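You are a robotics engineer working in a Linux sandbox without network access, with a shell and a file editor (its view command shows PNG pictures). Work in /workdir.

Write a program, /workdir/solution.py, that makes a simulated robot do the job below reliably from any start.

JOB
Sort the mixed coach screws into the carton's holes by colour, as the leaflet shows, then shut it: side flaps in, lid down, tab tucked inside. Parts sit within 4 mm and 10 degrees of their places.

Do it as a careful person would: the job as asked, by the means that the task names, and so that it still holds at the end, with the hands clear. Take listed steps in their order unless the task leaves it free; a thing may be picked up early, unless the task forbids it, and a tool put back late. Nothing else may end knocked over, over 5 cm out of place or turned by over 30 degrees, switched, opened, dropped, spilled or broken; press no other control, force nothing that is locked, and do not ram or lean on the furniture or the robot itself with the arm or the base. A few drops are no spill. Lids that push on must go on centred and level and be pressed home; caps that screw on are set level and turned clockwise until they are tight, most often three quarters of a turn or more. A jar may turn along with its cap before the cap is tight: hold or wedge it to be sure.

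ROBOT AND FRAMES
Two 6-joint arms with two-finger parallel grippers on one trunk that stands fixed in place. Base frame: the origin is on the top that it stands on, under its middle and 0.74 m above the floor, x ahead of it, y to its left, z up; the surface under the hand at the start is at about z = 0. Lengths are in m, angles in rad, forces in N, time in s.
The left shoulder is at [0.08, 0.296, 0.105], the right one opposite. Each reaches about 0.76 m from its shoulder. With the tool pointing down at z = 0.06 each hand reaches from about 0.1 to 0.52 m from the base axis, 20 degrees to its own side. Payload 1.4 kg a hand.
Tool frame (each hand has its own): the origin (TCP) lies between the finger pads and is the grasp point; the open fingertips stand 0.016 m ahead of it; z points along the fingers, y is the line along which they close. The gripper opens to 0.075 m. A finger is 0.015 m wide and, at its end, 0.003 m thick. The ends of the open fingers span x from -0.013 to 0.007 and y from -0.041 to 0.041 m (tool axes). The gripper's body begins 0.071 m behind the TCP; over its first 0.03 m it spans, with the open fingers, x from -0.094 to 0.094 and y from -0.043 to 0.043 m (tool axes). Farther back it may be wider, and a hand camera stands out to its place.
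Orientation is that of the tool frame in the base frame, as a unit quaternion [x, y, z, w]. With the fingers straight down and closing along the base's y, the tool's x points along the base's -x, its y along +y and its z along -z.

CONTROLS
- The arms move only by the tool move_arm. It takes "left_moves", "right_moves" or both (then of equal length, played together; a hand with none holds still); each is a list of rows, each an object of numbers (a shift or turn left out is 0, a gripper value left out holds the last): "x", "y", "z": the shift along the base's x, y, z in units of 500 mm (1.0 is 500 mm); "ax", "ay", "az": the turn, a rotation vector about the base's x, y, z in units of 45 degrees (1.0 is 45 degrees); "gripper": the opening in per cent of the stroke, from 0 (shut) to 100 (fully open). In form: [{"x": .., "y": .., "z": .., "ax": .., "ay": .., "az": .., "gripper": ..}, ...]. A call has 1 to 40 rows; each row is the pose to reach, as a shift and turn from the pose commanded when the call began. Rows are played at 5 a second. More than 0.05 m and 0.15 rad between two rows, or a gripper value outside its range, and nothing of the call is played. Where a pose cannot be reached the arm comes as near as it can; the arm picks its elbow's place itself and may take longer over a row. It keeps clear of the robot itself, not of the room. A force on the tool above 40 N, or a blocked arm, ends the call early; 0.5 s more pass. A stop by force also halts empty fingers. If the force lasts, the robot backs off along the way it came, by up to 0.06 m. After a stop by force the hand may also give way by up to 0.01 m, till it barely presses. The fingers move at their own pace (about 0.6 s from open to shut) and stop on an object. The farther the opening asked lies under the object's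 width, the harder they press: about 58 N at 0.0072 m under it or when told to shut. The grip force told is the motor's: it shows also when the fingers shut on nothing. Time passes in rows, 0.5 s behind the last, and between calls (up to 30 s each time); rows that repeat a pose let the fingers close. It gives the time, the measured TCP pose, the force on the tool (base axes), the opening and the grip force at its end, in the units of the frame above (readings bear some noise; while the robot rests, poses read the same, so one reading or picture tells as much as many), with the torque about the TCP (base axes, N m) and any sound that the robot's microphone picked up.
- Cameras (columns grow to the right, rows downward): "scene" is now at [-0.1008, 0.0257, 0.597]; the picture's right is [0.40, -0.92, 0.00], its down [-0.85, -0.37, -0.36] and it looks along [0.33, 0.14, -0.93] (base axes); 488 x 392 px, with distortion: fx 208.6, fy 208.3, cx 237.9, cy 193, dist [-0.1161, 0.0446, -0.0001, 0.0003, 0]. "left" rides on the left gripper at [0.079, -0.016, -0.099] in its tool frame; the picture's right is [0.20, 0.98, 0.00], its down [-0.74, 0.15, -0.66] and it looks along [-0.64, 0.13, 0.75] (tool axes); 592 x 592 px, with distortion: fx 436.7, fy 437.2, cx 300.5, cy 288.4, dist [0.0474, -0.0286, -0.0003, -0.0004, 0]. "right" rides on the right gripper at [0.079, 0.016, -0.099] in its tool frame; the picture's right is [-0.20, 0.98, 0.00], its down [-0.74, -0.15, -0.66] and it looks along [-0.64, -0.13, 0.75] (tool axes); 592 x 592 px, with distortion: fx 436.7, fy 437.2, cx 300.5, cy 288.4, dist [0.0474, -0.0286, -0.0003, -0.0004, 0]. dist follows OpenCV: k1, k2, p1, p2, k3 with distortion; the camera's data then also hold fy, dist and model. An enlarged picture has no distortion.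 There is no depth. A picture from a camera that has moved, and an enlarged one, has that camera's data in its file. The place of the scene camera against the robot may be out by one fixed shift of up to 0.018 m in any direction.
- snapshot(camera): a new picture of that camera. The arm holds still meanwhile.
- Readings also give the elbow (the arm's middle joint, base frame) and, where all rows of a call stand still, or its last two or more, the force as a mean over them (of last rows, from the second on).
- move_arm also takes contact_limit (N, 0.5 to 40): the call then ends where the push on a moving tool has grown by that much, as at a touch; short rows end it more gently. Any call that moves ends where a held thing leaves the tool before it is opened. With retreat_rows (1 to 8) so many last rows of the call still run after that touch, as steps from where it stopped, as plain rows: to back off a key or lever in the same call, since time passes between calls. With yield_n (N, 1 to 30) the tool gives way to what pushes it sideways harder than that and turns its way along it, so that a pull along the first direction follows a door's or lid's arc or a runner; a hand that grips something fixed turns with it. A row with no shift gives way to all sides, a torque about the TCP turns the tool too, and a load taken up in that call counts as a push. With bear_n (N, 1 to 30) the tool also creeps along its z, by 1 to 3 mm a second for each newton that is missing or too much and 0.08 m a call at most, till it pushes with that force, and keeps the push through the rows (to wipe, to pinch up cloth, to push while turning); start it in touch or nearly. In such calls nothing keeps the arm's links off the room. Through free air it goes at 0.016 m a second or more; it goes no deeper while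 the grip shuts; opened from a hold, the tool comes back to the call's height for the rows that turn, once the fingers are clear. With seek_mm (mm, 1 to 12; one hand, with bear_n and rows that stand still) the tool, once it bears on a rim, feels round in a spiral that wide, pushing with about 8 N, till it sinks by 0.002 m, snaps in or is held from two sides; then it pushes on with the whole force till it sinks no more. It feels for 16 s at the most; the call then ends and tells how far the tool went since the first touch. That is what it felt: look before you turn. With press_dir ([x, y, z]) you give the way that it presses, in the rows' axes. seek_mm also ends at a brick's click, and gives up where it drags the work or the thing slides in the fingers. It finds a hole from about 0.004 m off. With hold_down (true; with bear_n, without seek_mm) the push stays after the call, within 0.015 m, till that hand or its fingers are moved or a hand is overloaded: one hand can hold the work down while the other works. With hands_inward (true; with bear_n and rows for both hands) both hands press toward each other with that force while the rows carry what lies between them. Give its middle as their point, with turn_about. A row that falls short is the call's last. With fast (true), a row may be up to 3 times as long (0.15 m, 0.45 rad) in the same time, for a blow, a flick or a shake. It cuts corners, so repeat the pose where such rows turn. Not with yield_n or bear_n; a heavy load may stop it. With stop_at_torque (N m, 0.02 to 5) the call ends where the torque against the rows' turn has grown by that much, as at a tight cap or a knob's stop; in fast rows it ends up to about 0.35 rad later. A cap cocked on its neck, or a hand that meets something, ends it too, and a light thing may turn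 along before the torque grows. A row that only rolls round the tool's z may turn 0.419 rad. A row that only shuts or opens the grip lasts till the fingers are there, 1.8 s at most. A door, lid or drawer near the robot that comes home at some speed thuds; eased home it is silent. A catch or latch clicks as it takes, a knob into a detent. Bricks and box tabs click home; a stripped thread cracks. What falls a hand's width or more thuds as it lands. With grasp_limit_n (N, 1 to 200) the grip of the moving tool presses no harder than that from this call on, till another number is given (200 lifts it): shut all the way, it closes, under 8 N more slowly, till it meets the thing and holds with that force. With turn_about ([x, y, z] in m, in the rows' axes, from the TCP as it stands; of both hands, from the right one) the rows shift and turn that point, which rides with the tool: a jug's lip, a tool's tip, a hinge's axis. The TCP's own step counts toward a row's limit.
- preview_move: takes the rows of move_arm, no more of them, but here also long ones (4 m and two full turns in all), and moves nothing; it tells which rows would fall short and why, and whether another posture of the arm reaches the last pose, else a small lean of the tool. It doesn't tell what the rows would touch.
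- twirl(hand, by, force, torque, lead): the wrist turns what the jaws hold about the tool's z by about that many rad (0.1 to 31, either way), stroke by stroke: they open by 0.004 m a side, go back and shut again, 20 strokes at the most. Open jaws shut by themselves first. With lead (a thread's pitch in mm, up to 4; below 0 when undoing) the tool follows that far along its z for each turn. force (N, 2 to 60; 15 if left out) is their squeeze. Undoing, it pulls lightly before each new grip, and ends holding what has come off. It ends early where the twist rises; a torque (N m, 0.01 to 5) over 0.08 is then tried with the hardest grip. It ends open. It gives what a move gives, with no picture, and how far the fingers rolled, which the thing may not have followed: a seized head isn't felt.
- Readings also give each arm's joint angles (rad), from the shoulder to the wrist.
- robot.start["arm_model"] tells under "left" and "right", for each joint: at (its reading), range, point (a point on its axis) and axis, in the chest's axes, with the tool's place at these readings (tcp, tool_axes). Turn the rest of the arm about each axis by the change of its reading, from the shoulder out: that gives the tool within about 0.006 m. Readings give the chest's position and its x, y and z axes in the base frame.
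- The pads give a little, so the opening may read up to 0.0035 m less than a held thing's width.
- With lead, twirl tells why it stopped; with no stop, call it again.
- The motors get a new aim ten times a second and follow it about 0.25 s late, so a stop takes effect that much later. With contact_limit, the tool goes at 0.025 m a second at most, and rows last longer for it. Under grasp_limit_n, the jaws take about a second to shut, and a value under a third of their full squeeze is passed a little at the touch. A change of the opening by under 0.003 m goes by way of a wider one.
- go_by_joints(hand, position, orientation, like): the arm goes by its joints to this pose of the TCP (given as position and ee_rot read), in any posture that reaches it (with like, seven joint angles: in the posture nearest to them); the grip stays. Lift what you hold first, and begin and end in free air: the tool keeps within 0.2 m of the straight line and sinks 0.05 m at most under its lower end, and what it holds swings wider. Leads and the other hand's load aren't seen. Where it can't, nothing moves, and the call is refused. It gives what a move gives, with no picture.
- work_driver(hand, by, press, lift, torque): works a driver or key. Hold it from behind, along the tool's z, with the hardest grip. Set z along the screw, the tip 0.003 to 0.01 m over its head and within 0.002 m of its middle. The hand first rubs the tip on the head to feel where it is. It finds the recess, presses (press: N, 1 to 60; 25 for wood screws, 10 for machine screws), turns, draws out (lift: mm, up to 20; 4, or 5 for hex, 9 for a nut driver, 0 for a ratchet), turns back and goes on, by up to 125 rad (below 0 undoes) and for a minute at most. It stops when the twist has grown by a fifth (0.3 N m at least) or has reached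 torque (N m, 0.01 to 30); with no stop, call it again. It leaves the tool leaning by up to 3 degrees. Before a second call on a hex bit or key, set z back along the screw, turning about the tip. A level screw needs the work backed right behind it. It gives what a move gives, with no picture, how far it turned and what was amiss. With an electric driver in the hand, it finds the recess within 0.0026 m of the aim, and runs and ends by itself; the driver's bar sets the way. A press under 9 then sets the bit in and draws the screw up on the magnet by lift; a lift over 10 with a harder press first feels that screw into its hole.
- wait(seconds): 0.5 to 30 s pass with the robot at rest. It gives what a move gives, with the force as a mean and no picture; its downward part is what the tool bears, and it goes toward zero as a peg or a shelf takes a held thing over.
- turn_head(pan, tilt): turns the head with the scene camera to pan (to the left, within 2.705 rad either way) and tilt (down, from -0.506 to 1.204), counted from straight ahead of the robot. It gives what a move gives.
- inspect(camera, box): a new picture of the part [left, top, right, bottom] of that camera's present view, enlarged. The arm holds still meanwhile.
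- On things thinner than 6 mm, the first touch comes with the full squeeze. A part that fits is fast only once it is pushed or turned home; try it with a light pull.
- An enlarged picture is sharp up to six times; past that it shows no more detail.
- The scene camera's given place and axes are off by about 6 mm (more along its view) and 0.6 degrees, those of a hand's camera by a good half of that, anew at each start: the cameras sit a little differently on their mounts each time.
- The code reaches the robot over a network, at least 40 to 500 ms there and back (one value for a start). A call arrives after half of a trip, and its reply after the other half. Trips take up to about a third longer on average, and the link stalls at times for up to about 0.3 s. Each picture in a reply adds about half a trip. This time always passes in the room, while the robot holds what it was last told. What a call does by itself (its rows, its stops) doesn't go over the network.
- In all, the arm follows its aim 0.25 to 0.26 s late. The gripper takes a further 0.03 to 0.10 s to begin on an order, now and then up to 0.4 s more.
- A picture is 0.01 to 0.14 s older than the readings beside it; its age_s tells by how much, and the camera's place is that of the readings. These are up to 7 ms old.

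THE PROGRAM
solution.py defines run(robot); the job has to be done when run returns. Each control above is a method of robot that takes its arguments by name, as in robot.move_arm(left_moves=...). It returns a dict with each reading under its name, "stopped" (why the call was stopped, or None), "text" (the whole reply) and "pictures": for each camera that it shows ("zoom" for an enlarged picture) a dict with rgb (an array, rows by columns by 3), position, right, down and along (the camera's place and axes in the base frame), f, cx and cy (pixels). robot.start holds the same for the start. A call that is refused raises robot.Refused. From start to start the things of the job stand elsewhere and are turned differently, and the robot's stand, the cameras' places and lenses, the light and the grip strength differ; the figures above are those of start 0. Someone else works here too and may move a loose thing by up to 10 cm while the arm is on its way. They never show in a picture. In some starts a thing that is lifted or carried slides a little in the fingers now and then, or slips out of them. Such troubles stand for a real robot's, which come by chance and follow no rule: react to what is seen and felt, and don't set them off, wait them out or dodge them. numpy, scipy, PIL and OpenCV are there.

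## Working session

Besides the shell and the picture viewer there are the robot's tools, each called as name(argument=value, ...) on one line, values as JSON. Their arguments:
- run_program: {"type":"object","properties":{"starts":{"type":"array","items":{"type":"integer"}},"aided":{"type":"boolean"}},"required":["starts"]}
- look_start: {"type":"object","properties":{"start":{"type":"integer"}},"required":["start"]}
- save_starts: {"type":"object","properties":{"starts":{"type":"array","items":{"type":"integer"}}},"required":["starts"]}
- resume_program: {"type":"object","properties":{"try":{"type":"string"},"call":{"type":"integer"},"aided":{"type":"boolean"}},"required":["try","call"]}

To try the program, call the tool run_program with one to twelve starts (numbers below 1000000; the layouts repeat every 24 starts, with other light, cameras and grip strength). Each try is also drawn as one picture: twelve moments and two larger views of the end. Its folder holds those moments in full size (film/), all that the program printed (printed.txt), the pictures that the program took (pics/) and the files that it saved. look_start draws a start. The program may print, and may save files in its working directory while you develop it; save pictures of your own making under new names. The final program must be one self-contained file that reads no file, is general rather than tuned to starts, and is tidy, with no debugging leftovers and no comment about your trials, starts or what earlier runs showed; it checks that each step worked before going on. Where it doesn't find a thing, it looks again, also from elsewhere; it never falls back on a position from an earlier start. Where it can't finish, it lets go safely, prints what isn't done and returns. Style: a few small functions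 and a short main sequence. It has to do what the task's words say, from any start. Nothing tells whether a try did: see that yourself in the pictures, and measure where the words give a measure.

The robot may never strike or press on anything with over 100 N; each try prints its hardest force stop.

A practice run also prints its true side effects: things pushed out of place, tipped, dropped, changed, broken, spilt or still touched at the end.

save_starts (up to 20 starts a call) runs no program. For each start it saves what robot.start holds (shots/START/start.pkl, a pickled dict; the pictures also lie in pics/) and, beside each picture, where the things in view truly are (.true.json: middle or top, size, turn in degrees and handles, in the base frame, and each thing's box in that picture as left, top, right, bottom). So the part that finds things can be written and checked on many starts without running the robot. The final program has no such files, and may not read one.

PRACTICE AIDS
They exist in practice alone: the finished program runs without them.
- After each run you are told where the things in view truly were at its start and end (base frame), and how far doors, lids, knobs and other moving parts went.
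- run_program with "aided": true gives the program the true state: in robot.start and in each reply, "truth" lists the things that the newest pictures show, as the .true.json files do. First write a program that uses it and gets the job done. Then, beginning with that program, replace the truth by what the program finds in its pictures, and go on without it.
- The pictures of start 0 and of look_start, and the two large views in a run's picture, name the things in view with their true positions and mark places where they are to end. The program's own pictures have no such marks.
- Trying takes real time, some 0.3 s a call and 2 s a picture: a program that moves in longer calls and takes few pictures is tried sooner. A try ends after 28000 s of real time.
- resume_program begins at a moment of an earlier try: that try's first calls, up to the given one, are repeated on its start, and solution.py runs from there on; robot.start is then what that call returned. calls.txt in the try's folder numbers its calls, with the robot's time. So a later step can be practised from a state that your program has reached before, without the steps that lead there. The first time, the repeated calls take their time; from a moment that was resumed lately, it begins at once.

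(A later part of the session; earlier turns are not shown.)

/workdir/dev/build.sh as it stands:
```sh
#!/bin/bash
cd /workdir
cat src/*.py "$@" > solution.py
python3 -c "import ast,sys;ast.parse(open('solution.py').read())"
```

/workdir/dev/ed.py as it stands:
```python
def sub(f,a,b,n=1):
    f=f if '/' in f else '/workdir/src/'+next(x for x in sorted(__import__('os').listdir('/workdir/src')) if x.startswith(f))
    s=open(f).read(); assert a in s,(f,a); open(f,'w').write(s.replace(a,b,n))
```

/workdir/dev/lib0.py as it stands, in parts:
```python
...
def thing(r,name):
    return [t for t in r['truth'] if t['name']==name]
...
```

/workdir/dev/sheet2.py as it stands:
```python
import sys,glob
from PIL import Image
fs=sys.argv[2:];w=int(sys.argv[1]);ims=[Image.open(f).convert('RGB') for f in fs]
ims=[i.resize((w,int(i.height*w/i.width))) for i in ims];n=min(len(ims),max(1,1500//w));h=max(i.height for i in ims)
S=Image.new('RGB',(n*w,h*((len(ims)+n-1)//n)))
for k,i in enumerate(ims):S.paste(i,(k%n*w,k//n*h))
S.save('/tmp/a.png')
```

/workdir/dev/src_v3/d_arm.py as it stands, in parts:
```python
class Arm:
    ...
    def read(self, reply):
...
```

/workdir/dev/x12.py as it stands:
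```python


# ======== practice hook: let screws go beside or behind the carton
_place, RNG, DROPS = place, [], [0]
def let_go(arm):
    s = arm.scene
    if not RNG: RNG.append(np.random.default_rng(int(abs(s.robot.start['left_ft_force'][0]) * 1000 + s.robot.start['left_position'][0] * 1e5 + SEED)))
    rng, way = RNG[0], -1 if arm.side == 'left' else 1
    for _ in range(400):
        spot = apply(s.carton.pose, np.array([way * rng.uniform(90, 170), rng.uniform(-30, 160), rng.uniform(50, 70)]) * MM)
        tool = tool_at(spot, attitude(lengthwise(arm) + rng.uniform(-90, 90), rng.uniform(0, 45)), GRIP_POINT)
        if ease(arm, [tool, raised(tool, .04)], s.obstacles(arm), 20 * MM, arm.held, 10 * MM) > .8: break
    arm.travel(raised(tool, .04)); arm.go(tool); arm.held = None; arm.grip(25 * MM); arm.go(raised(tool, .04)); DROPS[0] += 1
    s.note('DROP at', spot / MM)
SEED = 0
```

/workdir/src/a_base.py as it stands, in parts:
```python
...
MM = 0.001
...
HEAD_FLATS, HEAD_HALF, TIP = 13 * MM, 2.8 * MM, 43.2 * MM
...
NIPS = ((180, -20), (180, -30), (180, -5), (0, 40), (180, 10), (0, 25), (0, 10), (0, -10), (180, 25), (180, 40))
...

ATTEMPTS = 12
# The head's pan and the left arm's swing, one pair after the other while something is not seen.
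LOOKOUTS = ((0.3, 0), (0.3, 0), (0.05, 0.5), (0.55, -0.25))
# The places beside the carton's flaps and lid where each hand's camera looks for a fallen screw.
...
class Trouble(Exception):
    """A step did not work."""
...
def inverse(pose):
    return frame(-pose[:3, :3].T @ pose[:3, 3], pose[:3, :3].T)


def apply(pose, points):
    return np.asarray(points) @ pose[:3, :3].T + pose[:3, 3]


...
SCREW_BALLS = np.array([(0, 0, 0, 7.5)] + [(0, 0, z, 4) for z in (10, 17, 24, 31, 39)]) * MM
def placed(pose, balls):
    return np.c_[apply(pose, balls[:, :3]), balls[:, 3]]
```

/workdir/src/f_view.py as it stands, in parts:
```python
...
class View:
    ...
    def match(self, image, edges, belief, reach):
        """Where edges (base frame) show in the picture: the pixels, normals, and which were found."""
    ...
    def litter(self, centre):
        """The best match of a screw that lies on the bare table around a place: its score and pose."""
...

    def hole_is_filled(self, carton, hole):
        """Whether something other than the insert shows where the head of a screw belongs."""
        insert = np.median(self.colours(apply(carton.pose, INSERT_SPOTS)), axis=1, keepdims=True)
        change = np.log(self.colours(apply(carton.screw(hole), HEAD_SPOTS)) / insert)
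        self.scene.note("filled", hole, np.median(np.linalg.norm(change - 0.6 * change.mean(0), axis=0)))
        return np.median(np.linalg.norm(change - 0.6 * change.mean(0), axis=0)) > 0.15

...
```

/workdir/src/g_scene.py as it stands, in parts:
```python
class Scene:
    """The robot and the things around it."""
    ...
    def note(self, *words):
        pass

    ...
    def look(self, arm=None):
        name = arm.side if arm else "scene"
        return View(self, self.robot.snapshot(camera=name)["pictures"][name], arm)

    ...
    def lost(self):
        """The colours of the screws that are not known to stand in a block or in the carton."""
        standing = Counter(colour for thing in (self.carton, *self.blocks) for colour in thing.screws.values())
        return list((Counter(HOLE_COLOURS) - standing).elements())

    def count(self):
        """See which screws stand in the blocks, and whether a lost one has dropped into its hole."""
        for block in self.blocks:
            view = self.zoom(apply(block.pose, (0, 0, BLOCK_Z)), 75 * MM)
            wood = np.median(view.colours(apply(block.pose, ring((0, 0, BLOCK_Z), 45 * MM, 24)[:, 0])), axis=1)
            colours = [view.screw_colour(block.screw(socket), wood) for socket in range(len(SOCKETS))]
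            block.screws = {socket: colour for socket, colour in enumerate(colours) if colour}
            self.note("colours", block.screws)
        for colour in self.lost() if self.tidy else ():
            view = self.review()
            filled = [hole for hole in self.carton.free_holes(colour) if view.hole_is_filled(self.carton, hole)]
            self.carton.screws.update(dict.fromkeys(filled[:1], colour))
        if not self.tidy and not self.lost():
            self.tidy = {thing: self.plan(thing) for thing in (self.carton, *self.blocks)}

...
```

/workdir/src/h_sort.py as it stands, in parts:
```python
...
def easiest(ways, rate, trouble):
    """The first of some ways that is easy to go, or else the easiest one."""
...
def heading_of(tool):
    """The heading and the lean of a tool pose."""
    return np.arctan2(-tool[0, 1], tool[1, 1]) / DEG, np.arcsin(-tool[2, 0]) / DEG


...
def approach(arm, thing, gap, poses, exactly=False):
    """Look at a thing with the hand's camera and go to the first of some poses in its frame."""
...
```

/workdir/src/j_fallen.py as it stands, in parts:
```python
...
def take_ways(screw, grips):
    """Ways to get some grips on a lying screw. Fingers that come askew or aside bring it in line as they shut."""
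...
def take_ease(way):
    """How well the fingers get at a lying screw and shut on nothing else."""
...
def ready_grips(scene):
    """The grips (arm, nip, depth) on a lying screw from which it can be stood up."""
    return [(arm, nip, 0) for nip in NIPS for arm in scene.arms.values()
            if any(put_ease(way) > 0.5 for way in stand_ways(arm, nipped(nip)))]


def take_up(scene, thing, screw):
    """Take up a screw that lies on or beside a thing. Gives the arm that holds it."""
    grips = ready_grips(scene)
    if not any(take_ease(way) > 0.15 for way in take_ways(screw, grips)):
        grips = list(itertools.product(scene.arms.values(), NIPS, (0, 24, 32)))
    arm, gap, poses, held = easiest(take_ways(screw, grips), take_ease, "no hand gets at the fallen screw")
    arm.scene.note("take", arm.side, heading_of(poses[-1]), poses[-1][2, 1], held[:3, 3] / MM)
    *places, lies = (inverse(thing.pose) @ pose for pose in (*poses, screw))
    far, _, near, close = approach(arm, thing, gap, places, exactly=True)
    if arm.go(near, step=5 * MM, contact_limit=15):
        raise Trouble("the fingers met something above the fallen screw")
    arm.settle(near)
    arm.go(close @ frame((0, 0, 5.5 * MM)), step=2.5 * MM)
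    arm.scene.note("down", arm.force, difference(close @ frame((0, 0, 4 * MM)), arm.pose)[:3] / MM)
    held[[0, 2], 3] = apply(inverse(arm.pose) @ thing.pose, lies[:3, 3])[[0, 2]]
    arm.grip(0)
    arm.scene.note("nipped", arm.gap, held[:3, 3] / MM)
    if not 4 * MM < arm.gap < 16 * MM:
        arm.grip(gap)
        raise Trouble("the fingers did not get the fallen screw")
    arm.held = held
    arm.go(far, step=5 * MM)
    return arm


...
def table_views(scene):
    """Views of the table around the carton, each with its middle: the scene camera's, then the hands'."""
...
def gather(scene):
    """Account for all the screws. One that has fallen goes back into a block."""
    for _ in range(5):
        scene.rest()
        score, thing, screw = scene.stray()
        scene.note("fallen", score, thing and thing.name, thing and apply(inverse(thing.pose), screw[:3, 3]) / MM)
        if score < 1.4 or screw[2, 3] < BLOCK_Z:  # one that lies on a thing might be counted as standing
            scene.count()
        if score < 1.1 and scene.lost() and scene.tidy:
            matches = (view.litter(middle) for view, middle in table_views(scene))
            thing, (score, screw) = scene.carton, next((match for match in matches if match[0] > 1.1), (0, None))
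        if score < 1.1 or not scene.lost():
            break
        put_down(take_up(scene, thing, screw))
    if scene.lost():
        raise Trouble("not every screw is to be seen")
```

View /tmp/a.png

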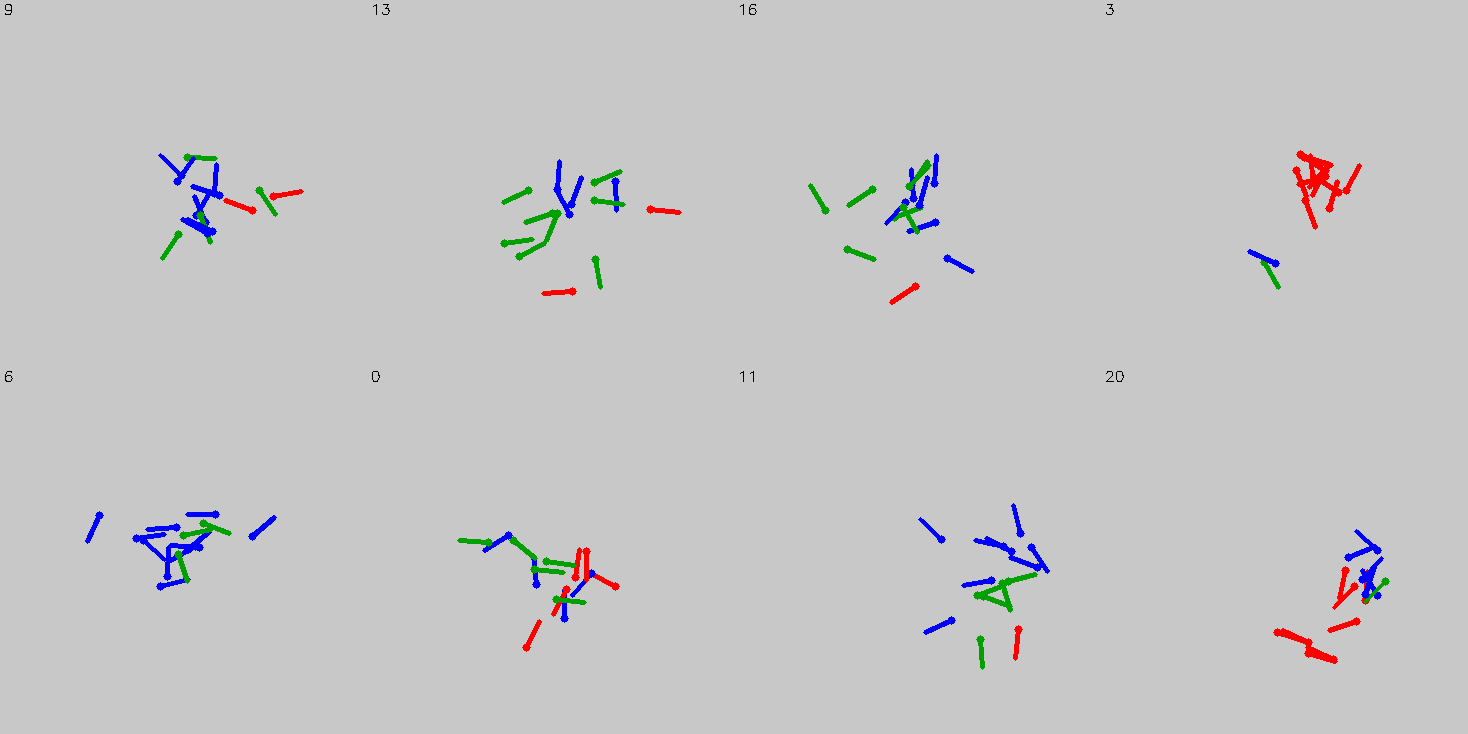

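```bash
cd /workdir; python3 - <<'E'
exec(open('/workdir/dev/ed.py').read())
sub('j','''def take_up(scene, thing, screw):
    """Take up a screw that lies on or beside a thing. Gives the arm that holds it."""
    grips = ready_grips(scene)
    if not any(take_ease(way) > 0.15 for way in take_ways(screw, grips)):
        grips = list(itertools.product(scene.arms.values(), NIPS, (0, 24, 32)))
    arm, gap, poses, held = easiest(take_ways(screw, grips), take_ease, "no hand gets at the fallen screw")
    arm.scene.note("take", arm.side, heading_of(poses[-1]), poses[-1][2, 1], held[:3, 3] / MM)
    *places, lies = (inverse(thing.pose) @ pose for pose in (*poses, screw))
    far, _, near, close = approach(arm, thing, gap, places, exactly=True)
''','''def best_take(scene, screw):
    """An easy way to take a lying screw, if possible so that it can be stood up at once."""
    grips = ready_grips(scene)
    if not any(take_ease(way) > 0.15 for way in take_ways(screw, grips)):
        grips = list(itertools.product(scene.arms.values(), NIPS, (0, 24, 32)))
    return easiest(take_ways(screw, grips), take_ease, "no hand gets at the fallen screw")


def take_up(scene, thing, screw):
    """Take up a screw that lies on or beside a thing. Gives the arm that holds it."""
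    for _ in range(2):  # the closer look may tell better how it lies
        arm, gap, poses, held = best_take(scene, screw)
        arm.scene.note("take", arm.side, heading_of(poses[-1]), poses[-1][2, 1], held[:3, 3] / MM)
        *places, lies = (inverse(thing.pose) @ pose for pose in (*poses, screw))
        far, _, near, close = approach(arm, thing, gap, places, exactly=True)
        score, screw = scene.look(arm).litter(close[:3, 3])
        arm.scene.note("closer", score, score and apply(inverse(thing.pose @ lies) @ screw, [(0, 0, 0), (0, 0, TIP)]).ravel() / MM)
        if score < MATCH or np.abs(placed(screw, SCREW_BALLS) - placed(thing.pose @ lies, SCREW_BALLS)).max() < 2 * MM:
            break
''')
sub('j','''        if score < 1.1 and scene.lost() and scene.tidy:
            matches = (view.litter(middle) for view, middle in table_views(scene))
            thing, (score, screw) = scene.carton, next((match for match in matches if match[0] > 1.1), (0, None))
        if score < 1.1 or not scene.lost():
            break
''','''        if score < MATCH and scene.lost() and scene.tidy:
            matches = (view.litter(middle) for view, middle in table_views(scene))
            thing, (score, screw) = scene.carton, next((match for match in matches if match[0] > MATCH), (0, None))
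            scene.note("fallen", "table", score, score and apply(inverse(thing.pose), screw[:3, 3]) / MM)
        if score < MATCH or not scene.lost():
            break
''')
sub('a','''ATTEMPTS = 12
''','''ATTEMPTS = 12
MATCH = 1.1  # the score from which something is taken for a fallen screw
''')
sub('f','''    def hole_is_filled(self, carton, hole):''','''    def hole_is_filled(self, carton, hole, least=0.15):''')
sub('f','''axis=0)) > 0.15''','''axis=0)) > least''')
sub('g','''view.hole_is_filled(self.carton, hole)]''','''view.hole_is_filled(self.carton, hole, 0.2)]''')
E
cat > dev/x14.py <<'E'
ATTEMPTS = 14
def place(arm, *a):
    if DROPS[0] < 2 and len(arm.scene.carton.screws) in (0, 3)[DROPS[0]:DROPS[0] + 1]:
        let_go(arm); raise Trouble('let go for practice')
    _place(arm, *a)
    if DROPS[0] == 2: raise SystemExit
def shut(scene): pass
_note0 = Scene.note
def _note1(s, *words):
    if words[0] == 'locate' and words[3] > 40 and words[4] > 0.7: return
    if words[0] in ('fallen', 'nipped', 'loose', 'stood', 'down'):
        words += tuple('%s%s t%s' % (t['name'][0], (np.array(t['centre']) * 1000).round().astype(int), t.get('tilt')) for t in s.robot.truth if t['name'].endswith('coach screw') and (t.get('tilt', 0) > 10 or t['centre'][2] > .032))
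    _note0(s, *words)
Scene.note = _note1
_gather, FAILS = gather, []
def gather(scene):
    if len(FAILS) >= 3: raise SystemExit
    try: _gather(scene); FAILS.clear()
    except Trouble: FAILS.append(1); raise
_run1 = _run
def _run(robot):
    with contextlib.suppress(SystemExit): _run1(robot)
E
cat > dev/n2.sh <<'E'
for d in runs/$1_*; do echo == $d; grep "DROP\|fallen\|TROUBLE\|STOP\|Error\|take\|closer\|nipped\|put \|real" $d/notes.txt | grep -v "fallen 0 None" | sed 's/  */ /g;s/\[ /[/g' | cut -c1-140; done
E
dev/build.sh dev/dbg.py dev/x12.py dev/x14.py
```

```text
(no output)
```

run_program(starts=[105,109,112,78], aided=true)

```text
start 105: the program ran to its end; ended at 1636 s after 692 calls; force stops 0; side effects: none; picture: runs/057_start105/film.png
truly, at the start (base frame, m): coach screw carton middle [0.16, 0.153, 0.028], turned -110.0 degrees; yellow coach screw middle [0.215, 0.398, 0.029], turned -112.0 degrees; yellow coach screw middle [0.242, 0.332, 0.029], turned -112.0 degrees; yellow coach screw middle [0.169, -0.171, 0.029], turned -57.0 degrees; yellow coach screw middle [0.183, -0.102, 0.029], turned -57.0 degrees; black coach screw middle [0.195, 0.352, 0.029], turned -112.0 degrees; black coach screw middle [0.211, -0.144, 0.029], turned -57.0 degrees; zinc coach screw middle [0.261, 0.379, 0.029], turned -112.0 degrees; zinc coach screw middle [0.141, -0.129, 0.029], turned -57.0 degrees; left coach screw carton flap middle [0.19, 0.234, 0.069], turned to 132.0 degrees (shut 0.0, open 200.0); screw block middle [0.228, 0.365, 0.014], turned -112.0 degrees; leaflet middle [0.434, 0.436, 0.133], turned -91.0 degrees; coach screw carton tab middle [0.251, 0.12, 0.132], turned to 36.0 degrees (shut 5.0, open 100.0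); coach screw carton lid middle [0.228, 0.128, 0.092], turned to 128.0 degrees (shut 0.0, open 200.0); right coach screw carton flap middle [0.13, 0.071, 0.068], turned to 138.0 degrees (shut 0.0, open 200.0); screw block middle [0.176, -0.136, 0.014], turned -57.0 degrees
truly, at the end (base frame, m): coach screw carton middle [0.161, 0.152, 0.028], turned -110.0 degrees; yellow coach screw middle [0.217, 0.398, 0.033], turned -77.0 degrees; yellow coach screw middle [0.16, 0.206, 0.027], turned -110.0 degrees; yellow coach screw middle [0.169, -0.171, 0.029], turned -57.0 degrees; yellow coach screw middle [0.183, -0.102, 0.029], turned -57.0 degrees; black coach screw middle [0.195, 0.352, 0.029], turned -112.0 degrees; black coach screw middle [0.211, -0.144, 0.029], turned -57.0 degrees; zinc coach screw middle [0.26, 0.379, 0.029], turned -112.0 degrees; zinc coach screw middle [0.141, -0.129, 0.029], turned -57.0 degrees; leaflet middle [0.434, 0.436, 0.133], turned -91.0 degrees; left coach screw carton flap middle [0.191, 0.232, 0.069], turned to 132.0 degrees (shut 0.0, open 200.0); coach screw carton tab middle [0.251, 0.118, 0.132], turned to 36.0 degrees (shut 5.0, open 100.0); screw block middle [0.227, 0.365, 0.014], turned -112.0 degrees; coach screw carton lid middle [0.228, 0.127, 0.091], turned to 128.2 degrees (shut 0.0, open 200.0); screw block middle [0.176, -0.136, 0.014], turned -57.0 degrees
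truly, parts that move: left coach screw carton flap turns from 0 (shut) to 200 (open) degrees: 132 at the start, 132 to 132 on the way, 132 at the end; coach screw carton tab turns from 5 (shut) to 100 (open) degrees: 36 at the start, 36 to 36 on the way, 36 at the end; coach screw carton lid turns from 0 (shut) to 200 (open) degrees: 128 at the start, 128 to 128.2 on the way, 128.2 at the end; right coach screw carton flap turns from 0 (shut) to 200 (open) degrees: 138 at the start, 138 to 138 on the way, 138 at the end
Looking things over again: let go for practice.
Looking things over again: a move ended early: out of reach.
Looking things over again: not every screw is to be seen.
Looking things over again: the fingers did not get the screw by its head.
Looking things over again: the fingers did not get the screw by its head.
Looking things over again: the fingers did not get the screw by its head.
Looking things over again: the fingers did not get the screw by its head.
Looking things over again: the fingers did not get the screw by its head.
Looking things over again: the fingers did not get the screw by its head.
Looking things over again: the fingers did not get the screw by its head.
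Looking things over again: the fingers did not get the screw by its head.
Looking things over again: the fingers did not get the screw by its head.
Looking things over again: the fingers did not get the screw by its head.
Looking things over again: the fingers did not get the screw by its head.
Not done: the carton is not shut. Screws still to sort: yellow, yellow, yellow, black, black, zinc, zinc.

start 109: the program ran to its end; ended at 596 s after 253 calls; force stops 0; side effects: none; picture: runs/057_start109/film.png
truly, at the start (base frame, m): coach screw carton middle [0.167, 0.109, 0.028], turned -95.0 degrees; yellow coach screw middle [0.292, 0.389, 0.029], turned -85.0 degrees; yellow coach screw middle [0.116, -0.137, 0.029], turned -112.0 degrees; yellow coach screw middle [0.181, -0.109, 0.029], turned -112.0 degrees; black coach screw middle [0.242, 0.384, 0.029], turned -85.0 degrees; black coach screw middle [0.162, -0.156, 0.029], turned -112.0 degrees; zinc coach screw middle [0.288, 0.438, 0.029], turned -85.0 degrees; zinc coach screw middle [0.135, -0.091, 0.029], turned -112.0 degrees; screw block middle [0.265, 0.411, 0.014], turned -85.0 degrees; left coach screw carton flap middle [0.174, 0.195, 0.069], turned to 132.0 degrees (shut 0.0, open 200.0); leaflet middle [0.45, 0.407, 0.133], turned -90.0 degrees; coach screw carton tab middle [0.263, 0.101, 0.132], turned to 36.0 degrees (shut 5.0, open 100.0); coach screw carton lid middle [0.239, 0.103, 0.092], turned to 128.0 degrees (shut 0.0, open 200.0); right coach screw carton flap middle [0.161, 0.022, 0.068], turned to 138.0 degrees (shut 0.0, open 200.0); screw block middle [0.149, -0.123, 0.014], turned -112.0 degrees
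truly, at the end (base frame, m): coach screw carton middle [0.168, 0.11, 0.028], turned -95.0 degrees; yellow coach screw middle [0.152, 0.163, 0.027], turned 145.0 degrees; yellow coach screw middle [0.191, 0.159, 0.027], turned 124.0 degrees; yellow coach screw middle [0.149, 0.13, 0.027], turned 9.0 degrees; yellow coach screw middle [0.189, 0.126, 0.027], turned -35.0 degrees; black coach screw middle [0.242, 0.384, 0.029], turned -85.0 degrees; black coach screw middle [0.162, -0.156, 0.029], turned -112.0 degrees; zinc coach screw middle [0.288, 0.438, 0.029], turned -85.0 degrees; zinc coach screw middle [0.135, -0.091, 0.029], turned -112.0 degrees; left coach screw carton flap middle [0.175, 0.196, 0.069], turned to 132.0 degrees (shut 0.0, open 200.0); coach screw carton lid middle [0.24, 0.104, 0.091], turned to 128.5 degrees (shut 0.0, open 200.0); right coach screw carton flap middle [0.16, 0.023, 0.068], turned to 138.0 degrees (shut 0.0, open 200.0); coach screw carton tab middle [0.264, 0.102, 0.132], turned to 36.0 degrees (shut 5.0, open 100.0); screw block middle [0.148, -0.123, 0.014], turned -112.0 degrees; leaflet middle [0.45, 0.407, 0.133], turned -90.0 degrees; screw block middle [0.265, 0.411, 0.014], turned -85.0 degrees
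truly, parts that move: left coach screw carton flap turns from 0 (shut) to 200 (open) degrees: 132 at the start, 132 to 132 on the way, 132 at the end; coach screw carton tab turns from 5 (shut) to 100 (open) degrees: 36 at the start, 36 to 36 on the way, 36 at the end; coach screw carton lid turns from 0 (shut) to 200 (open) degrees: 128 at the start, 128 to 128.5 on the way, 128.5 at the end; right coach screw carton flap turns from 0 (shut) to 200 (open) degrees: 138 at the start, 138 to 138 on the way, 138 at the end
Looking things over again: let go for practice.
Looking things over again: let go for practice.

start 112: the program ran to its end; ended at 1341 s after 513 calls; force stops 0; side effects: none; picture: runs/057_start112/film.png
truly, at the start (base frame, m): coach screw carton middle [0.2, 0.159, 0.028], turned -112.0 degrees; yellow coach screw middle [0.113, 0.461, 0.029], turned -59.0 degrees; yellow coach screw middle [0.181, 0.444, 0.029], turned -59.0 degrees; yellow coach screw middle [0.154, -0.15, 0.029], turned -105.0 degrees; yellow coach screw middle [0.215, -0.114, 0.029], turned -105.0 degrees; black coach screw middle [0.202, -0.162, 0.029], turned -105.0 degrees; zinc coach screw middle [0.156, 0.487, 0.029], turned -59.0 degrees; zinc coach screw middle [0.167, -0.101, 0.029], turned -105.0 degrees; screw block middle [0.147, 0.452, 0.014], turned -59.0 degrees; screw block middle [0.184, -0.132, 0.014], turned -105.0 degrees; leaflet middle [0.415, 0.398, 0.133], turned -88.0 degrees; left coach screw carton flap middle [0.232, 0.239, 0.069], turned to 132.0 degrees (shut 0.0, open 200.0); coach screw carton tab middle [0.289, 0.123, 0.132], turned to 36.0 degrees (shut 5.0, open 100.0); right coach screw carton flap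 middle [0.167, 0.078, 0.068], turned to 138.0 degrees (shut 0.0, open 200.0); coach screw carton lid middle [0.267, 0.132, 0.092], turned to 128.0 degrees (shut 0.0, open 200.0)
truly, at the end (base frame, m): coach screw carton middle [0.2, 0.159, 0.028], turned -112.0 degrees; yellow coach screw middle [0.121, 0.482, 0.033], turned 132.0 degrees; yellow coach screw middle [0.2, 0.213, 0.027], turned -112.0 degrees; yellow coach screw middle [0.154, -0.15, 0.029], turned -105.0 degrees; yellow coach screw middle [0.215, -0.114, 0.029], turned -105.0 degrees; black coach screw middle [0.138, 0.418, 0.029], turned -59.0 degrees; black coach screw middle [0.202, -0.162, 0.029], turned -105.0 degrees; zinc coach screw middle [0.156, 0.487, 0.029], turned -59.0 degrees; zinc coach screw middle [0.167, -0.101, 0.029], turned -105.0 degrees; leaflet middle [0.415, 0.398, 0.133], turned -88.0 degrees; left coach screw carton flap middle [0.232, 0.239, 0.069], turned to 132.0 degrees (shut 0.0, open 200.0); coach screw carton tab middle [0.289, 0.123, 0.132], turned to 36.0 degrees (shut 5.0, open 100.0); coach screw carton lid middle [0.267, 0.132, 0.091], turned to 128.1 degrees (shut 0.0, open 200.0); screw block middle [0.147, 0.452, 0.014], turned -59.0 degrees; screw block middle [0.184, -0.132, 0.014], turned -105.0 degrees
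truly, parts that move: left coach screw carton flap turns from 0 (shut) to 200 (open) degrees: 132 at the start, 132 to 132 on the way, 132 at the end; coach screw carton tab turns from 5 (shut) to 100 (open) degrees: 36 at the start, 36 to 36 on the way, 36 at the end; right coach screw carton flap turns from 0 (shut) to 200 (open) degrees: 138 at the start, 138 to 138 on the way, 138 at the end; coach screw carton lid turns from 0 (shut) to 200 (open) degrees: 128 at the start, 128 to 128.1 on the way, 128.1 at the end
Looking things over again: let go for practice.
Looking things over again: the fingers did not get the screw by its head.
Looking things over again: the fingers did not get the screw by its head.
Looking things over again: the fingers did not get the screw by its head.
Looking things over again: the fingers did not get the screw by its head.
Looking things over again: the fingers did not get the screw by its head.
Looking things over again: the fingers did not get the screw by its head.
Looking things over again: the fingers did not get the screw by its head.
Looking things over again: the fingers did not get the screw by its head.
Looking things over again: the fingers did not get the screw by its head.
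Looking things over again: the fingers did not get the screw by its head.
Looking things over again: the fingers did not get the screw by its head.
Looking things over again: the fingers did not get the screw by its head.
Looking things over again: the fingers did not get the screw by its head.
Not done: the carton is not shut. Screws still to sort: yellow, yellow, yellow, black, black, zinc, zinc.

start 78: the program ran to its end; ended at 1672 s after 719 calls; force stops 0; side effects: none; picture: runs/057_start78/film.png
truly, at the start (base frame, m): coach screw carton middle [0.205, 0.175, 0.028], turned -119.0 degrees; yellow coach screw middle [0.245, 0.343, 0.029], turned -120.0 degrees; yellow coach screw middle [0.117, -0.045, 0.029], turned -112.0 degrees; yellow coach screw middle [0.182, -0.017, 0.029], turned -112.0 degrees; black coach screw middle [0.163, -0.064, 0.029], turned -112.0 degrees; zinc coach screw middle [0.27, 0.386, 0.029], turned -120.0 degrees; zinc coach screw middle [0.135, 0.001, 0.029], turned -112.0 degrees; left coach screw carton flap middle [0.246, 0.251, 0.069], turned to 132.0 degrees (shut 0.0, open 200.0); screw block middle [0.236, 0.377, 0.014], turned -120.0 degrees; coach screw carton lid middle [0.268, 0.14, 0.092], turned to 128.0 degrees (shut 0.0, open 200.0); coach screw carton tab middle [0.289, 0.129, 0.132], turned to 36.0 degrees (shut 5.0, open 100.0); leaflet middle [0.431, 0.458, 0.133], turned -90.0 degrees; right coach screw carton flap middle [0.162, 0.099, 0.068], turned to 138.0 degrees (shut 0.0, open 200.0); screw block middle [0.149, -0.031, 0.014], turned -112.0 degrees
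truly, at the end (base frame, m): coach screw carton middle [0.206, 0.174, 0.028], turned -119.0 degrees; yellow coach screw middle [0.249, 0.209, 0.027], turned -59.0 degrees; yellow coach screw middle [0.232, 0.18, 0.027], turned 121.0 degrees; yellow coach screw middle [0.172, 0.035, 0.019], turned 156.0 degrees; black coach screw middle [0.2, 0.37, 0.029], turned -119.0 degrees; black coach screw middle [0.163, -0.064, 0.029], turned -112.0 degrees; zinc coach screw middle [0.135, 0.001, 0.029], turned -112.0 degrees; leaflet middle [0.431, 0.458, 0.133], turned -90.0 degrees; left coach screw carton flap middle [0.248, 0.249, 0.069], turned to 132.0 degrees (shut 0.0, open 200.0); coach screw carton tab middle [0.29, 0.127, 0.132], turned to 36.0 degrees (shut 5.0, open 100.0); screw block middle [0.235, 0.378, 0.014], turned -120.0 degrees; coach screw carton lid middle [0.269, 0.139, 0.091], turned to 128.2 degrees (shut 0.0, open 200.0); right coach screw carton flap middle [0.163, 0.098, 0.068], turned to 138.0 degrees (shut 0.0, open 200.0)
truly, parts that move: left coach screw carton flap turns from 0 (shut) to 200 (open) degrees: 132 at the start, 132 to 132 on the way, 132 at the end; coach screw carton lid turns from 0 (shut) to 200 (open) degrees: 128 at the start, 128 to 128.2 on the way, 128.2 at the end; coach screw carton tab turns from 5 (shut) to 100 (open) degrees: 36 at the start, 36 to 36 on the way, 36 at the end; right coach screw carton flap turns from 0 (shut) to 200 (open) degrees: 138 at the start, 138 to 138 on the way, 138 at the end
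Looking things over again: let go for practice.
Looking things over again: the fingers did not get the fallen screw.
Looking things over again: the fingers did not get the screw by its head.
Looking things over again: the fingers did not get the screw by its head.
Looking things over again: the fingers did not get the screw by its head.
Looking things over again: the fingers did not get the screw by its head.
Looking things over again: the fingers did not get the screw by its head.
Looking things over again: the fingers did not get the screw by its head.
Looking things over again: the fingers did not get the screw by its head.
Looking things over again: the fingers did not get the fallen screw.
Looking things over again: not every screw is to be seen.
Looking things over again: let go for practice.
Looking things over again: not every screw is to be seen.
Looking things over again: not every screw is to be seen.
Not done: the carton is not shut. Screws still to sort: yellow, black, black, zinc, zinc.
```

```bash
cd /workdir; bash dev/n2.sh 057
```

```text
== runs/057_start105
#39 t75 DROP at [298.1 245.73 57.64]
#39 t75 TROUBLE let go for practice
#50 t82 fallen 0.972 carton [-122. 134. 5.5] y[313 233 5] t86
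#65 t150 fallen table 1.71 [-116.2 131.62 5.5 ] y[313 233 5] t86
#65 t150 take left [-77 -20.3] 0.0261 [0. 0. 12.]
#71 t167 closer 1.71 [0.03 0.78 -0.41 0.03 0.79 42.79]
#78 t180 nipped 0.0138 [2.24 0. 12.76] y[312 234 5] t86
#79 t183 put first block 7 [-15 55] [-0.18 0.05 -0.98]
#93 t204 fallen 1.64 first block [-47. -5. 33.5] y[229 396 33] t86
#93 t204 take left [47.6 -5] -1.26e-33 [0. 0. 12.]
#99 t226 closer 0.0582 [35.49 -78.66 -106.1 40.52 -46.83 -134.88]
#103 t238 nipped 0.0134 [1.34 0. 10.39] y[228 396 33] t85
#104 t241 put first block 7 [-15 55] [-0.42 0.11 -0.9 ]
#115 t257 TROUBLE a move ended early: out of reach
#123 t264 put first block 3 [67.5 -5] [-0.38 -0.92 -0.07]
#139 t311 fallen 1.89 first block [-47. 1. 33.5] y[239 390 33] t86
#139 t311 take left [89.6 -20.3] -0.0261 [0. 0. 12.]
#145 t335 closer 0.334 [40.07 16.78 -171.61 40.14 7.33 -129.45]
#152 t349 nipped 0.0139 [1.34 0. 12.5 ] y[239 389 33] t86
#153 t352 put first block 7 [-15 45] [-0.35 0.09 -0.93]
#168 t375 fallen 1.63 first block [-1. -24. 33.5] y[204 394 33] t86
#168 t375 take left [-82.4 -5] -1.41e-33 [-23.91 0. 9.91]
#174 t400 closer 0.335 [23.62 131.01 63.65 29.01 104.74 29.78]
#180 t413 nipped 0.0063 [-25.32 0. 8.15] y[206 394 34] t86
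#181 t416 put first block 3 [67.4 -5] [-0.38 -0.92 -0.07]
#198 t445 fallen 1.89 first block [-45. 0. 33.5] y[238 389 33] t86
#198 t445 take left [89.5 -20.3] -0.0261 [0. 0. 12.]
#204 t470 closer 0.25 [31.64 -90.4 -51.04 35.55 -131.47 -63.84]
#211 t483 nipped 0.014 [1.69 0. 12.82] y[238 389 33] t86
#212 t486 put first block 7 [-15 45] [-0.35 0.09 -0.93]
#229 t510 fallen 1.56 first block [-2. -30. 33.5] y[200 396 33] t86
#229 t510 take left [-87.4 -5] -1.26e-33 [-23.91 0. 9.91]
#235 t536 closer 0.389 [24.71 130.11 47.99 29.93 100.97 16.53]
#241 t549 nipped 0.0064 [-24.9 0. 8.96] y[203 397 33] t86
#242 t552 put first block 3 [67.5 -5] [-0.38 -0.92 -0.07]
#259 t582 fallen 1.89 first block [-47. 1. 33.5] y[239 389 33] t86
#259 t582 take left [89.5 -20.3] -0.0261 [0. 0. 12.]
#265 t607 closer 0.227 [35.16 3.32 -101.47 41.1 12.68 -143.22]
#272 t621 nipped 0.0138 [-0.49 0. 11.57] y[238 388 33] t86
#273 t624 put first block 7 [-15 45] [-0.35 0.09 -0.93]
#286 t645 TROUBLE not every screw is to be seen
#297 t652 fallen 1.57 first block [-3. -14. 33.5] y[210 392 33] t86
#297 t652 take left [-49.1 -14.2] 0.213 [0. 0. 12.]
#303 t698 closer 0.303 [36.59 78.99 -121.89 41.43 44.83 -147.88]
#306 t708 nipped 0.0131 [-0.3 0. 13.62] y[211 393 33] t86
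#307 t711 put first block 7 [-45 35] [-0.36 0.36 -0.86]
#323 t733 fallen 0.922 first block [-11. -9. 33.5] y[224 401 33] t86
#346 t790 TROUBLE the fingers did not get the screw by its head
#358 t798 fallen 0.911 first block [-11. -9. 33.5] y[224 401 33] t86
#399 t904 TROUBLE the fingers did not get the screw by its head
#410 t910 fallen 0.888 first block [-11. -10. 33.5] y[224 401 33] t86
#430 t986 TROUBLE the fingers did not get the screw by its head
#441 t993 fallen 0.874 first block [-11. -10. 33.5] y[224 401 33] t86
#463 t1066 TROUBLE the fingers did not get the screw by its head
#474 t1072 fallen 1.03 first block [-11. -6. 33.5] y[223 399 33] t86
#495 t1146 TROUBLE the fingers did not get the screw by its head
#506 t1153 fallen 1.04 first block [-11. -6. 33.5] y[223 399 33] t86
#527 t1226 TROUBLE the fingers did not get the screw by its head
#538 t1234 fallen 1.03 first block [-11. -6. 33.5] y[223 399 33] t86
#560 t1308 TROUBLE the fingers did not get the screw by its head
#571 t1315 fallen 1.03 first block [-11. -6. 33.5] y[223 399 33] t86
#594 t1393 TROUBLE the fingers did not get the screw by its head
#605 t1400 fallen 1.12 first block [-7. -12. 33.5] y[217 398 33] t86
#627 t1474 TROUBLE the fingers did not get the screw by its head
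#638 t1481 fallen 1.16 first block [-7. -12. 33.5] y[217 398 33] t86
#658 t1551 TROUBLE the fingers did not get the screw by its head
#669 t1557 fallen 1.16 first block [-7. -12. 33.5] y[217 398 33] t86
#690 t1630 TROUBLE the fingers did not get the screw by its head
real 2570 s cpu 759
== runs/057_start109
#41 t85 DROP at [301.26 239.28 65.9 ]
#41 t85 TROUBLE let go for practice
#51 t90 fallen 0.984 carton [-127. 142. 5.5] y[317 244 5] t86
#55 t90 fallen table 1.91 [-167.05 135.16 5.5 ] y[317 244 5] t86
#55 t90 take left [95 -20] -7.38e-35 [0. 0. 12.]
#61 t147 closer 2 [0.05 -2.43 -0.67 0.06 1.28 42.37]
#61 t147 take left [100 -20] -7.38e-35 [0. 0. 12.]
#67 t168 closer 2.01 [0.03 0.12 -0.37 0.03 0.12 42.83]
#73 t182 nipped 0.0134 [-0.12 0. 14.1 ] y[318 243 5] t86
#74 t185 put first block 7 [-45 55] [-0.13 0.13 -0.98]
#89 t212 fallen 0.0424 carton [-75. 28. 5.5]
#177 t406 DROP at [213.17 -36.64 65.6 ]
#177 t406 TROUBLE let go for practice
#187 t411 fallen 1.98 second block [-75. 67. 5.5] y[229 -60 5] t86
#190 t411 take right [-60.9 -20] -2.28e-34 [0. 0. 12.]
#196 t463 closer 2.02 [-0.06 1.08 0.84 -0.05 -1.89 43.93]
#200 t476 nipped 0.0135 [0.41 0. 13.85] y[229 -59 5] t86
#201 t480 put second block 7 [105 55] [0.05 -0.18 -0.98]
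#216 t511 fallen 0.293 carton [-48. 14. 33.5]
real 900 s cpu 198
== runs/057_start112
#40 t82 DROP at [232.71 304.84 57.98]
#40 t82 TROUBLE let go for practice
#51 t89 fallen 0.711 second block [141. 9. 5.5] y[235 318 5] t86
#55 t89 fallen table 1.87 [-179.32 -37.48 5.5 ] y[235 318 5] t86
#55 t89 take left [100 -5] -1.26e-33 [0. 0. 12.]
#61 t142 closer 1.88 [0.15 -3.94 -2.08 0.16 -0.17 40.95]
#61 t142 take left [105 -5] -1.26e-33 [0. 0. 12.]
#67 t161 closer 1.94 [-0.12 0.19 1.76 -0.12 0.18 44.96]
#71 t173 nipped 0.0137 [0.64 0. 12.37] y[235 318 5] t85
#72 t176 put second block 7 [15 55] [-0.42 -0.11 -0.9 ]
#88 t204 fallen 0.942 second block [-43. 15. 33.5] y[119 479 33] t86
#110 t262 TROUBLE the fingers did not get the screw by its head
#121 t269 fallen 0.927 second block [-42. 10. 33.5] y[120 479 33] t86
#162 t383 TROUBLE the fingers did not get the screw by its head
#173 t390 fallen 0.931 second block [-43. 15. 33.5] y[119 479 33] t86
#195 t472 TROUBLE the fingers did not get the screw by its head
#206 t481 fallen 0.934 second block [-42. 10. 33.5] y[119 479 33] t86
#225 t560 TROUBLE the fingers did not get the screw by its head
#236 t567 fallen 1.03 second block [-44. 12. 33.5] y[121 482 33] t86
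#259 t649 TROUBLE the fingers did not get the screw by its head
#270 t656 fallen 1.04 second block [-44. 12. 33.5] y[121 482 33] t86
#290 t735 TROUBLE the fingers did not get the screw by its head
#301 t744 fallen 1.03 second block [-44. 12. 33.5] y[121 482 33] t86
#321 t822 TROUBLE the fingers did not get the screw by its head
#332 t830 fallen 1.03 second block [-44. 12. 33.5] y[121 482 33] t86
#354 t910 TROUBLE the fingers did not get the screw by its head
#365 t916 fallen 1.04 second block [-44. 12. 33.5] y[121 482 33] t86
#388 t997 TROUBLE the fingers did not get the screw by its head
#399 t1005 fallen 1.04 second block [-44. 12. 33.5] y[121 482 33] t86
#418 t1082 TROUBLE the fingers did not get the screw by its head
#429 t1091 fallen 1.04 second block [-44. 12. 33.5] y[121 482 33] t86
#449 t1168 TROUBLE the fingers did not get the screw by its head
#460 t1176 fallen 1.05 second block [-44. 12. 33.5] y[121 482 33] t86
#479 t1250 TROUBLE the fingers did not get the screw by its head
#490 t1256 fallen 1.04 second block [-44. 12. 33.5] y[121 482 33] t86
#511 t1334 TROUBLE the fingers did not get the screw by its head
real 2098 s cpu 616
== runs/057_start78
#43 t71 DROP at [290.13 314.99 67.77]
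#43 t71 TROUBLE let go for practice
#53 t76 fallen 1.85 first block [-5. 74. 5.5] y[312 327 5] t86
#56 t76 take left [110 10] -1.26e-33 [-23.64 0. 16.17]
#62 t122 closer 1.84 [0.07 5.72 -0.98 0.08 2.12 42.07]
#62 t122 take left [-51.4 33.6] -0.213 [0. 0. 12.]
#68 t143 closer 0.632 [-6.27 -66.43 89.66 -1.32 -99.37 62.15]
#75 t157 nipped 0.0002 [3.85 0. 20.06] y[314 325 6] t87
#76 t158 TROUBLE the fingers did not get the fallen screw
#88 t165 fallen 1.95 first block [-10. 82. 5.5] y[316 324 5] t86
#91 t165 take left [76.4 0.497] -0.213 [0. 0. 12.]
#97 t211 closer 2 [-0.1 -1.68 1.37 -0.08 2.06 44.41]
#100 t221 nipped 0.0139 [1.42 0. 11.46] y[319 321 5] t86
#101 t224 put first block 7 [45 55] [-0.31 -0.31 -0.9 ]
#117 t244 fallen 1.35 first block [24. 25. 33.5] y[249 326 33] t86
#161 t327 TROUBLE the fingers did not get the screw by its head
#172 t333 fallen 1.29 first block [27. 20. 33.5] y[249 321 33] t86
#195 t408 TROUBLE the fingers did not get the screw by its head
#206 t414 fallen 0.267 carton [-46. 18. 33.5] y[260 289 5] t86
#219 t476 fallen table 1.85 [-107.5 -0.87 5.5 ] y[260 289 5] t86
#219 t476 take left [53 -9.71] -0.0261 [0. 0. 12.]
#225 t500 closer 0.524 [-2.27 0.14 32.4 0.22 42.59 40.04]
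#230 t512 nipped 0.014 [-0.76 0. 12.48] y[263 289 5] t86
#231 t514 put first block 3 [60.1 -10] [0.5 0.86 -0.07]
#247 t539 fallen 1.5 first block [45. -1. 33.5] y[216 358 33] t86
#247 t539 take left [-76.2 0.497] 0.213 [0. 0. 12.]
#253 t564 closer 0.917 [33.34 4.09 -75.38 39.25 15.33 -116.67]
#256 t574 nipped 0.0133 [0.4 0. 12.61] y[216 359 33] t85
#257 t577 put first block 7 [-15 55] [-0.42 0.11 -0.9 ]
#274 t599 fallen 1.11 first block [-47. 4. 33.5] y[247 428 33] t86
#277 t599 take left [-12.9 -5.29] -0.0261 [0. 0. 12.]
#283 t623 closer 0.0113 [27.25 -7.9 11.69 27.26 -4.16 54.73]
#290 t637 nipped 0.0141 [0.19 0. 13.07] y[247 428 33] t86
#291 t640 put first block 7 [-15 55] [-0.42 0.11 -0.9 ]
#305 t658 fallen 1.04 first block [-30. -7. 33.5] y[232 422 33] t86
#326 t708 TROUBLE the fingers did not get the screw by its head
#337 t714 fallen 1.03 first block [-30. -6. 33.5] y[232 422 33] t86
#360 t791 TROUBLE the fingers did not get the screw by its head
#371 t800 fallen 1.03 first block [-30. -7. 33.5] y[232 422 33] t86
#393 t870 TROUBLE the fingers did not get the screw by its head
#404 t876 fallen 1.03 first block [-30. -6. 33.5] y[232 422 33] t86
#427 t950 TROUBLE the fingers did not get the screw by its head
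#438 t957 fallen 1.21 first block [-9. -20. 33.5] y[223 417 33] t86
#460 t1026 TROUBLE the fingers did not get the screw by its head
#471 t1032 fallen 1.3 first block [-8. -26. 33.5] y[221 419 33] t86
#474 t1032 take left [58.1 40.3] -0.0261 [0. 0. 12.]
#480 t1073 closer 0.624 [22.22 -13.29 83.67 22.26 -20.8 126.22]
#484 t1084 nipped 0.0004 [1.88 0. 11.84] y[159 419 5] t86
#485 t1085 TROUBLE the fingers did not get the fallen screw
#496 t1091 fallen 0.705 first block [-4. -106. 5.5] y[159 419 5] t86
#520 t1184 fallen table 0 0 y[159 419 5] t86
#520 t1184 TROUBLE not every screw is to be seen
#531 t1194 fallen 0.837 second block [43. -102. 5.5] y[159 419 5] t86
#535 t1194 fallen table 1.39 [-199.22 -178.94 5.5 ] y[159 419 5] t86
#535 t1194 take left [135 -20] -7.38e-35 [0. 0. 12.]
#541 t1250 closer 2.07 [-0.01 -2.82 0.19 -0. 0.98 43.22]
#541 t1250 take left [140 -5] -1.26e-33 [0. 0. 12.]
#549 t1285 closer 1.97 [0.1 0. -1.39 0.1 0.05 41.81]
#556 t1298 nipped 0.0131 [0.31 0. 10.74] y[159 419 5] t85
#557 t1301 put first block 7 [-15 55] [-0.42 0.11 -0.9 ]
#573 t1326 fallen 0.835 second block [43. -102. 5.5]
#648 t1470 DROP at [163.33 35.8 60.34]
#648 t1470 TROUBLE let go for practice
#660 t1478 fallen 1.02 carton [131. 35. 5.5] y[172 35 19] t37
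#684 t1567 fallen table 0 0 y[172 35 19] t37
#684 t1567 TROUBLE not every screw is to be seen
#694 t1575 fallen 1.01 carton [131. 35. 5.5] y[172 35 19] t37
#718 t1664 fallen table 0 0 y[172 35 19] t37
#718 t1664 TROUBLE not every screw is to be seen
real 2702 s cpu 844
```

```bash
cd /workdir; for d in runs/057*; do echo == $d; grep "put .* 7 \|loose\|stood" $d/notes.txt | grep -A2 "put " | grep -v "^--" | sed 's/  */ /g;s/\[ /[/g;s/first block 7//;s/second block 7//' | cut -d' ' -f1,3- | paste - - - | cut -c1-200; done
```

```text
== runs/057_start105
#79 put  [-15 55] [-0.18 0.05 -0.98]	#86 loose 0.015 [210.21 398.01 54.53] 11 y[219 390 55] t24	#87 stood 0.0149 [1.8 0.7 3. ] y[218 396 47] t36
#104 put  [-15 55] [-0.42 0.11 -0.9 ]	#114 loose 0.0141 [216.75 395.64 54.05] 25.5 y[227 395 55] t24	#132 loose 0.014 [227.1 388.78 43.78] 86.1 y[238 390 39] t68
#153 put  [-15 45] [-0.35 0.09 -0.93]	#161 loose 0.0148 [214.29 395.94 54.06] 20.9 y[227 402 56] t29	#162 stood 0.0147 [1.1 -1.2 3.7] y[218 403 46] t39
#212 put  [-15 45] [-0.35 0.09 -0.93]	#222 loose 0.0149 [214.39 396.4 54.39] 20.9 y[227 402 57] t30	#223 stood 0.0149 [1.6 -1.4 2.2] y[217 405 47] t37
#273 put  [-15 45] [-0.35 0.09 -0.93]	#283 loose 0.015 [214.64 396.14 55.14] 20.7 y[227 401 57] t30	#284 stood 0.015 [-0.3 -0.4 3. ] y[220 402 47] t36
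#307 put  [-45 35] [-0.36 0.36 -0.86]	#316 loose 0.0133 [216.11 388.88 51.58] 30.9 y[231 391 52] t33	#317 stood 0.0138 [0.7 -0.8 3.7] y[224 400 45] t46
== runs/057_start109
#74 put  [-45 55] [-0.13 0.13 -0.98]	#82 loose 0.0146 [283.19 392.97 54.46] 10.8 y[295 387 52] t11	#83 stood 0.0143 [-0.6 0.1 -0.2]
#201 put  [105 55] [0.05 -0.18 -0.98]	#209 loose 0.0141 [173.58 -98.99 54.74] 10.7 y[182 -106 53] t10	#210 stood 0.0141 [-0.1 -0.4 0.6]
== runs/057_start112
#72 put  [15 55] [-0.42 -0.11 -0.9 ]	#81 loose 0.0146 [127.76 465.14 53.84] 25.9 y[120 466 51] t25	#82 stood 0.0146 [0.8 -0.4 4.3] y[115 466 50] t17
== runs/057_start78
#101 put  [45 55] [-0.31 -0.31 -0.9 ]	#110 loose 0.0139 [242.97 356.34 52.58] 26 y[256 347 50] t31	#111 stood 0.0132 [0.1 1.1 0.9] y[248 328 41] t57
#257 put  [-15 55] [-0.42 0.11 -0.9 ]	#267 loose 0.0139 [228.94 413.1 53.05] 25.8 y[241 416 55] t32	#268 stood 0.0137 [0.9 -0.7 3.6] y[229 420 47] t37
#291 put  [-15 55] [-0.42 0.11 -0.9 ]	#298 loose 0.0146 [228.58 412.03 51.83] 26 y[239 415 54] t34	#299 stood 0.0146 [1.4 -1.3 3.6] y[226 420 46] t40
#557 put  [-15 55] [-0.42 0.11 -0.9 ]	#566 loose 0.0142 [231.05 414.58 53.22] 25.9 y[239 411 55] t25	#567 stood 0.0142 [-0.3 0.6 -0.1] y[226 413 34] t4
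```

```bash
cd /workdir; f(){ ls runs/057_start$1/pics/*_$3.png | awk -F/ -v k=$2 '{n=$NF+0; if(n<k && n>k-6) p=$0} END{print p}'; }; L="$(f 112 81 left) $(f 105 86 left) $(f 105 161 left) $(f 109 82 left) $(f 109 209 right) $(f 78 110 left)"; echo $L; python3 dev/sheet2.py 480 $L; grep -A4 "#72 t176 put" runs/057_start112/notes.txt | cut -c1-120
```

```text
runs/057_start112/pics/078_left.png runs/057_start105/pics/083_left.png runs/057_start105/pics/157_left.png runs/057_start109/pics/078_left.png
#72 t176 put second block 7 [15 55] [-0.42 -0.11 -0.9 ]
#81 t192 loose 0.0146 [127.76 465.14  53.84] 25.9 y[120 466  51] t25
#82 t196 stood 0.0146 [ 0.8 -0.4  4.3] y[115 466  50] t17
#88 t204 fallen 0.942 second block [-43.   15.   33.5] y[119 479  33] t86
#89 t204 colours {0: 'zinc', 1: 'yellow', 2: 'yellow', 3: 'black'}
```

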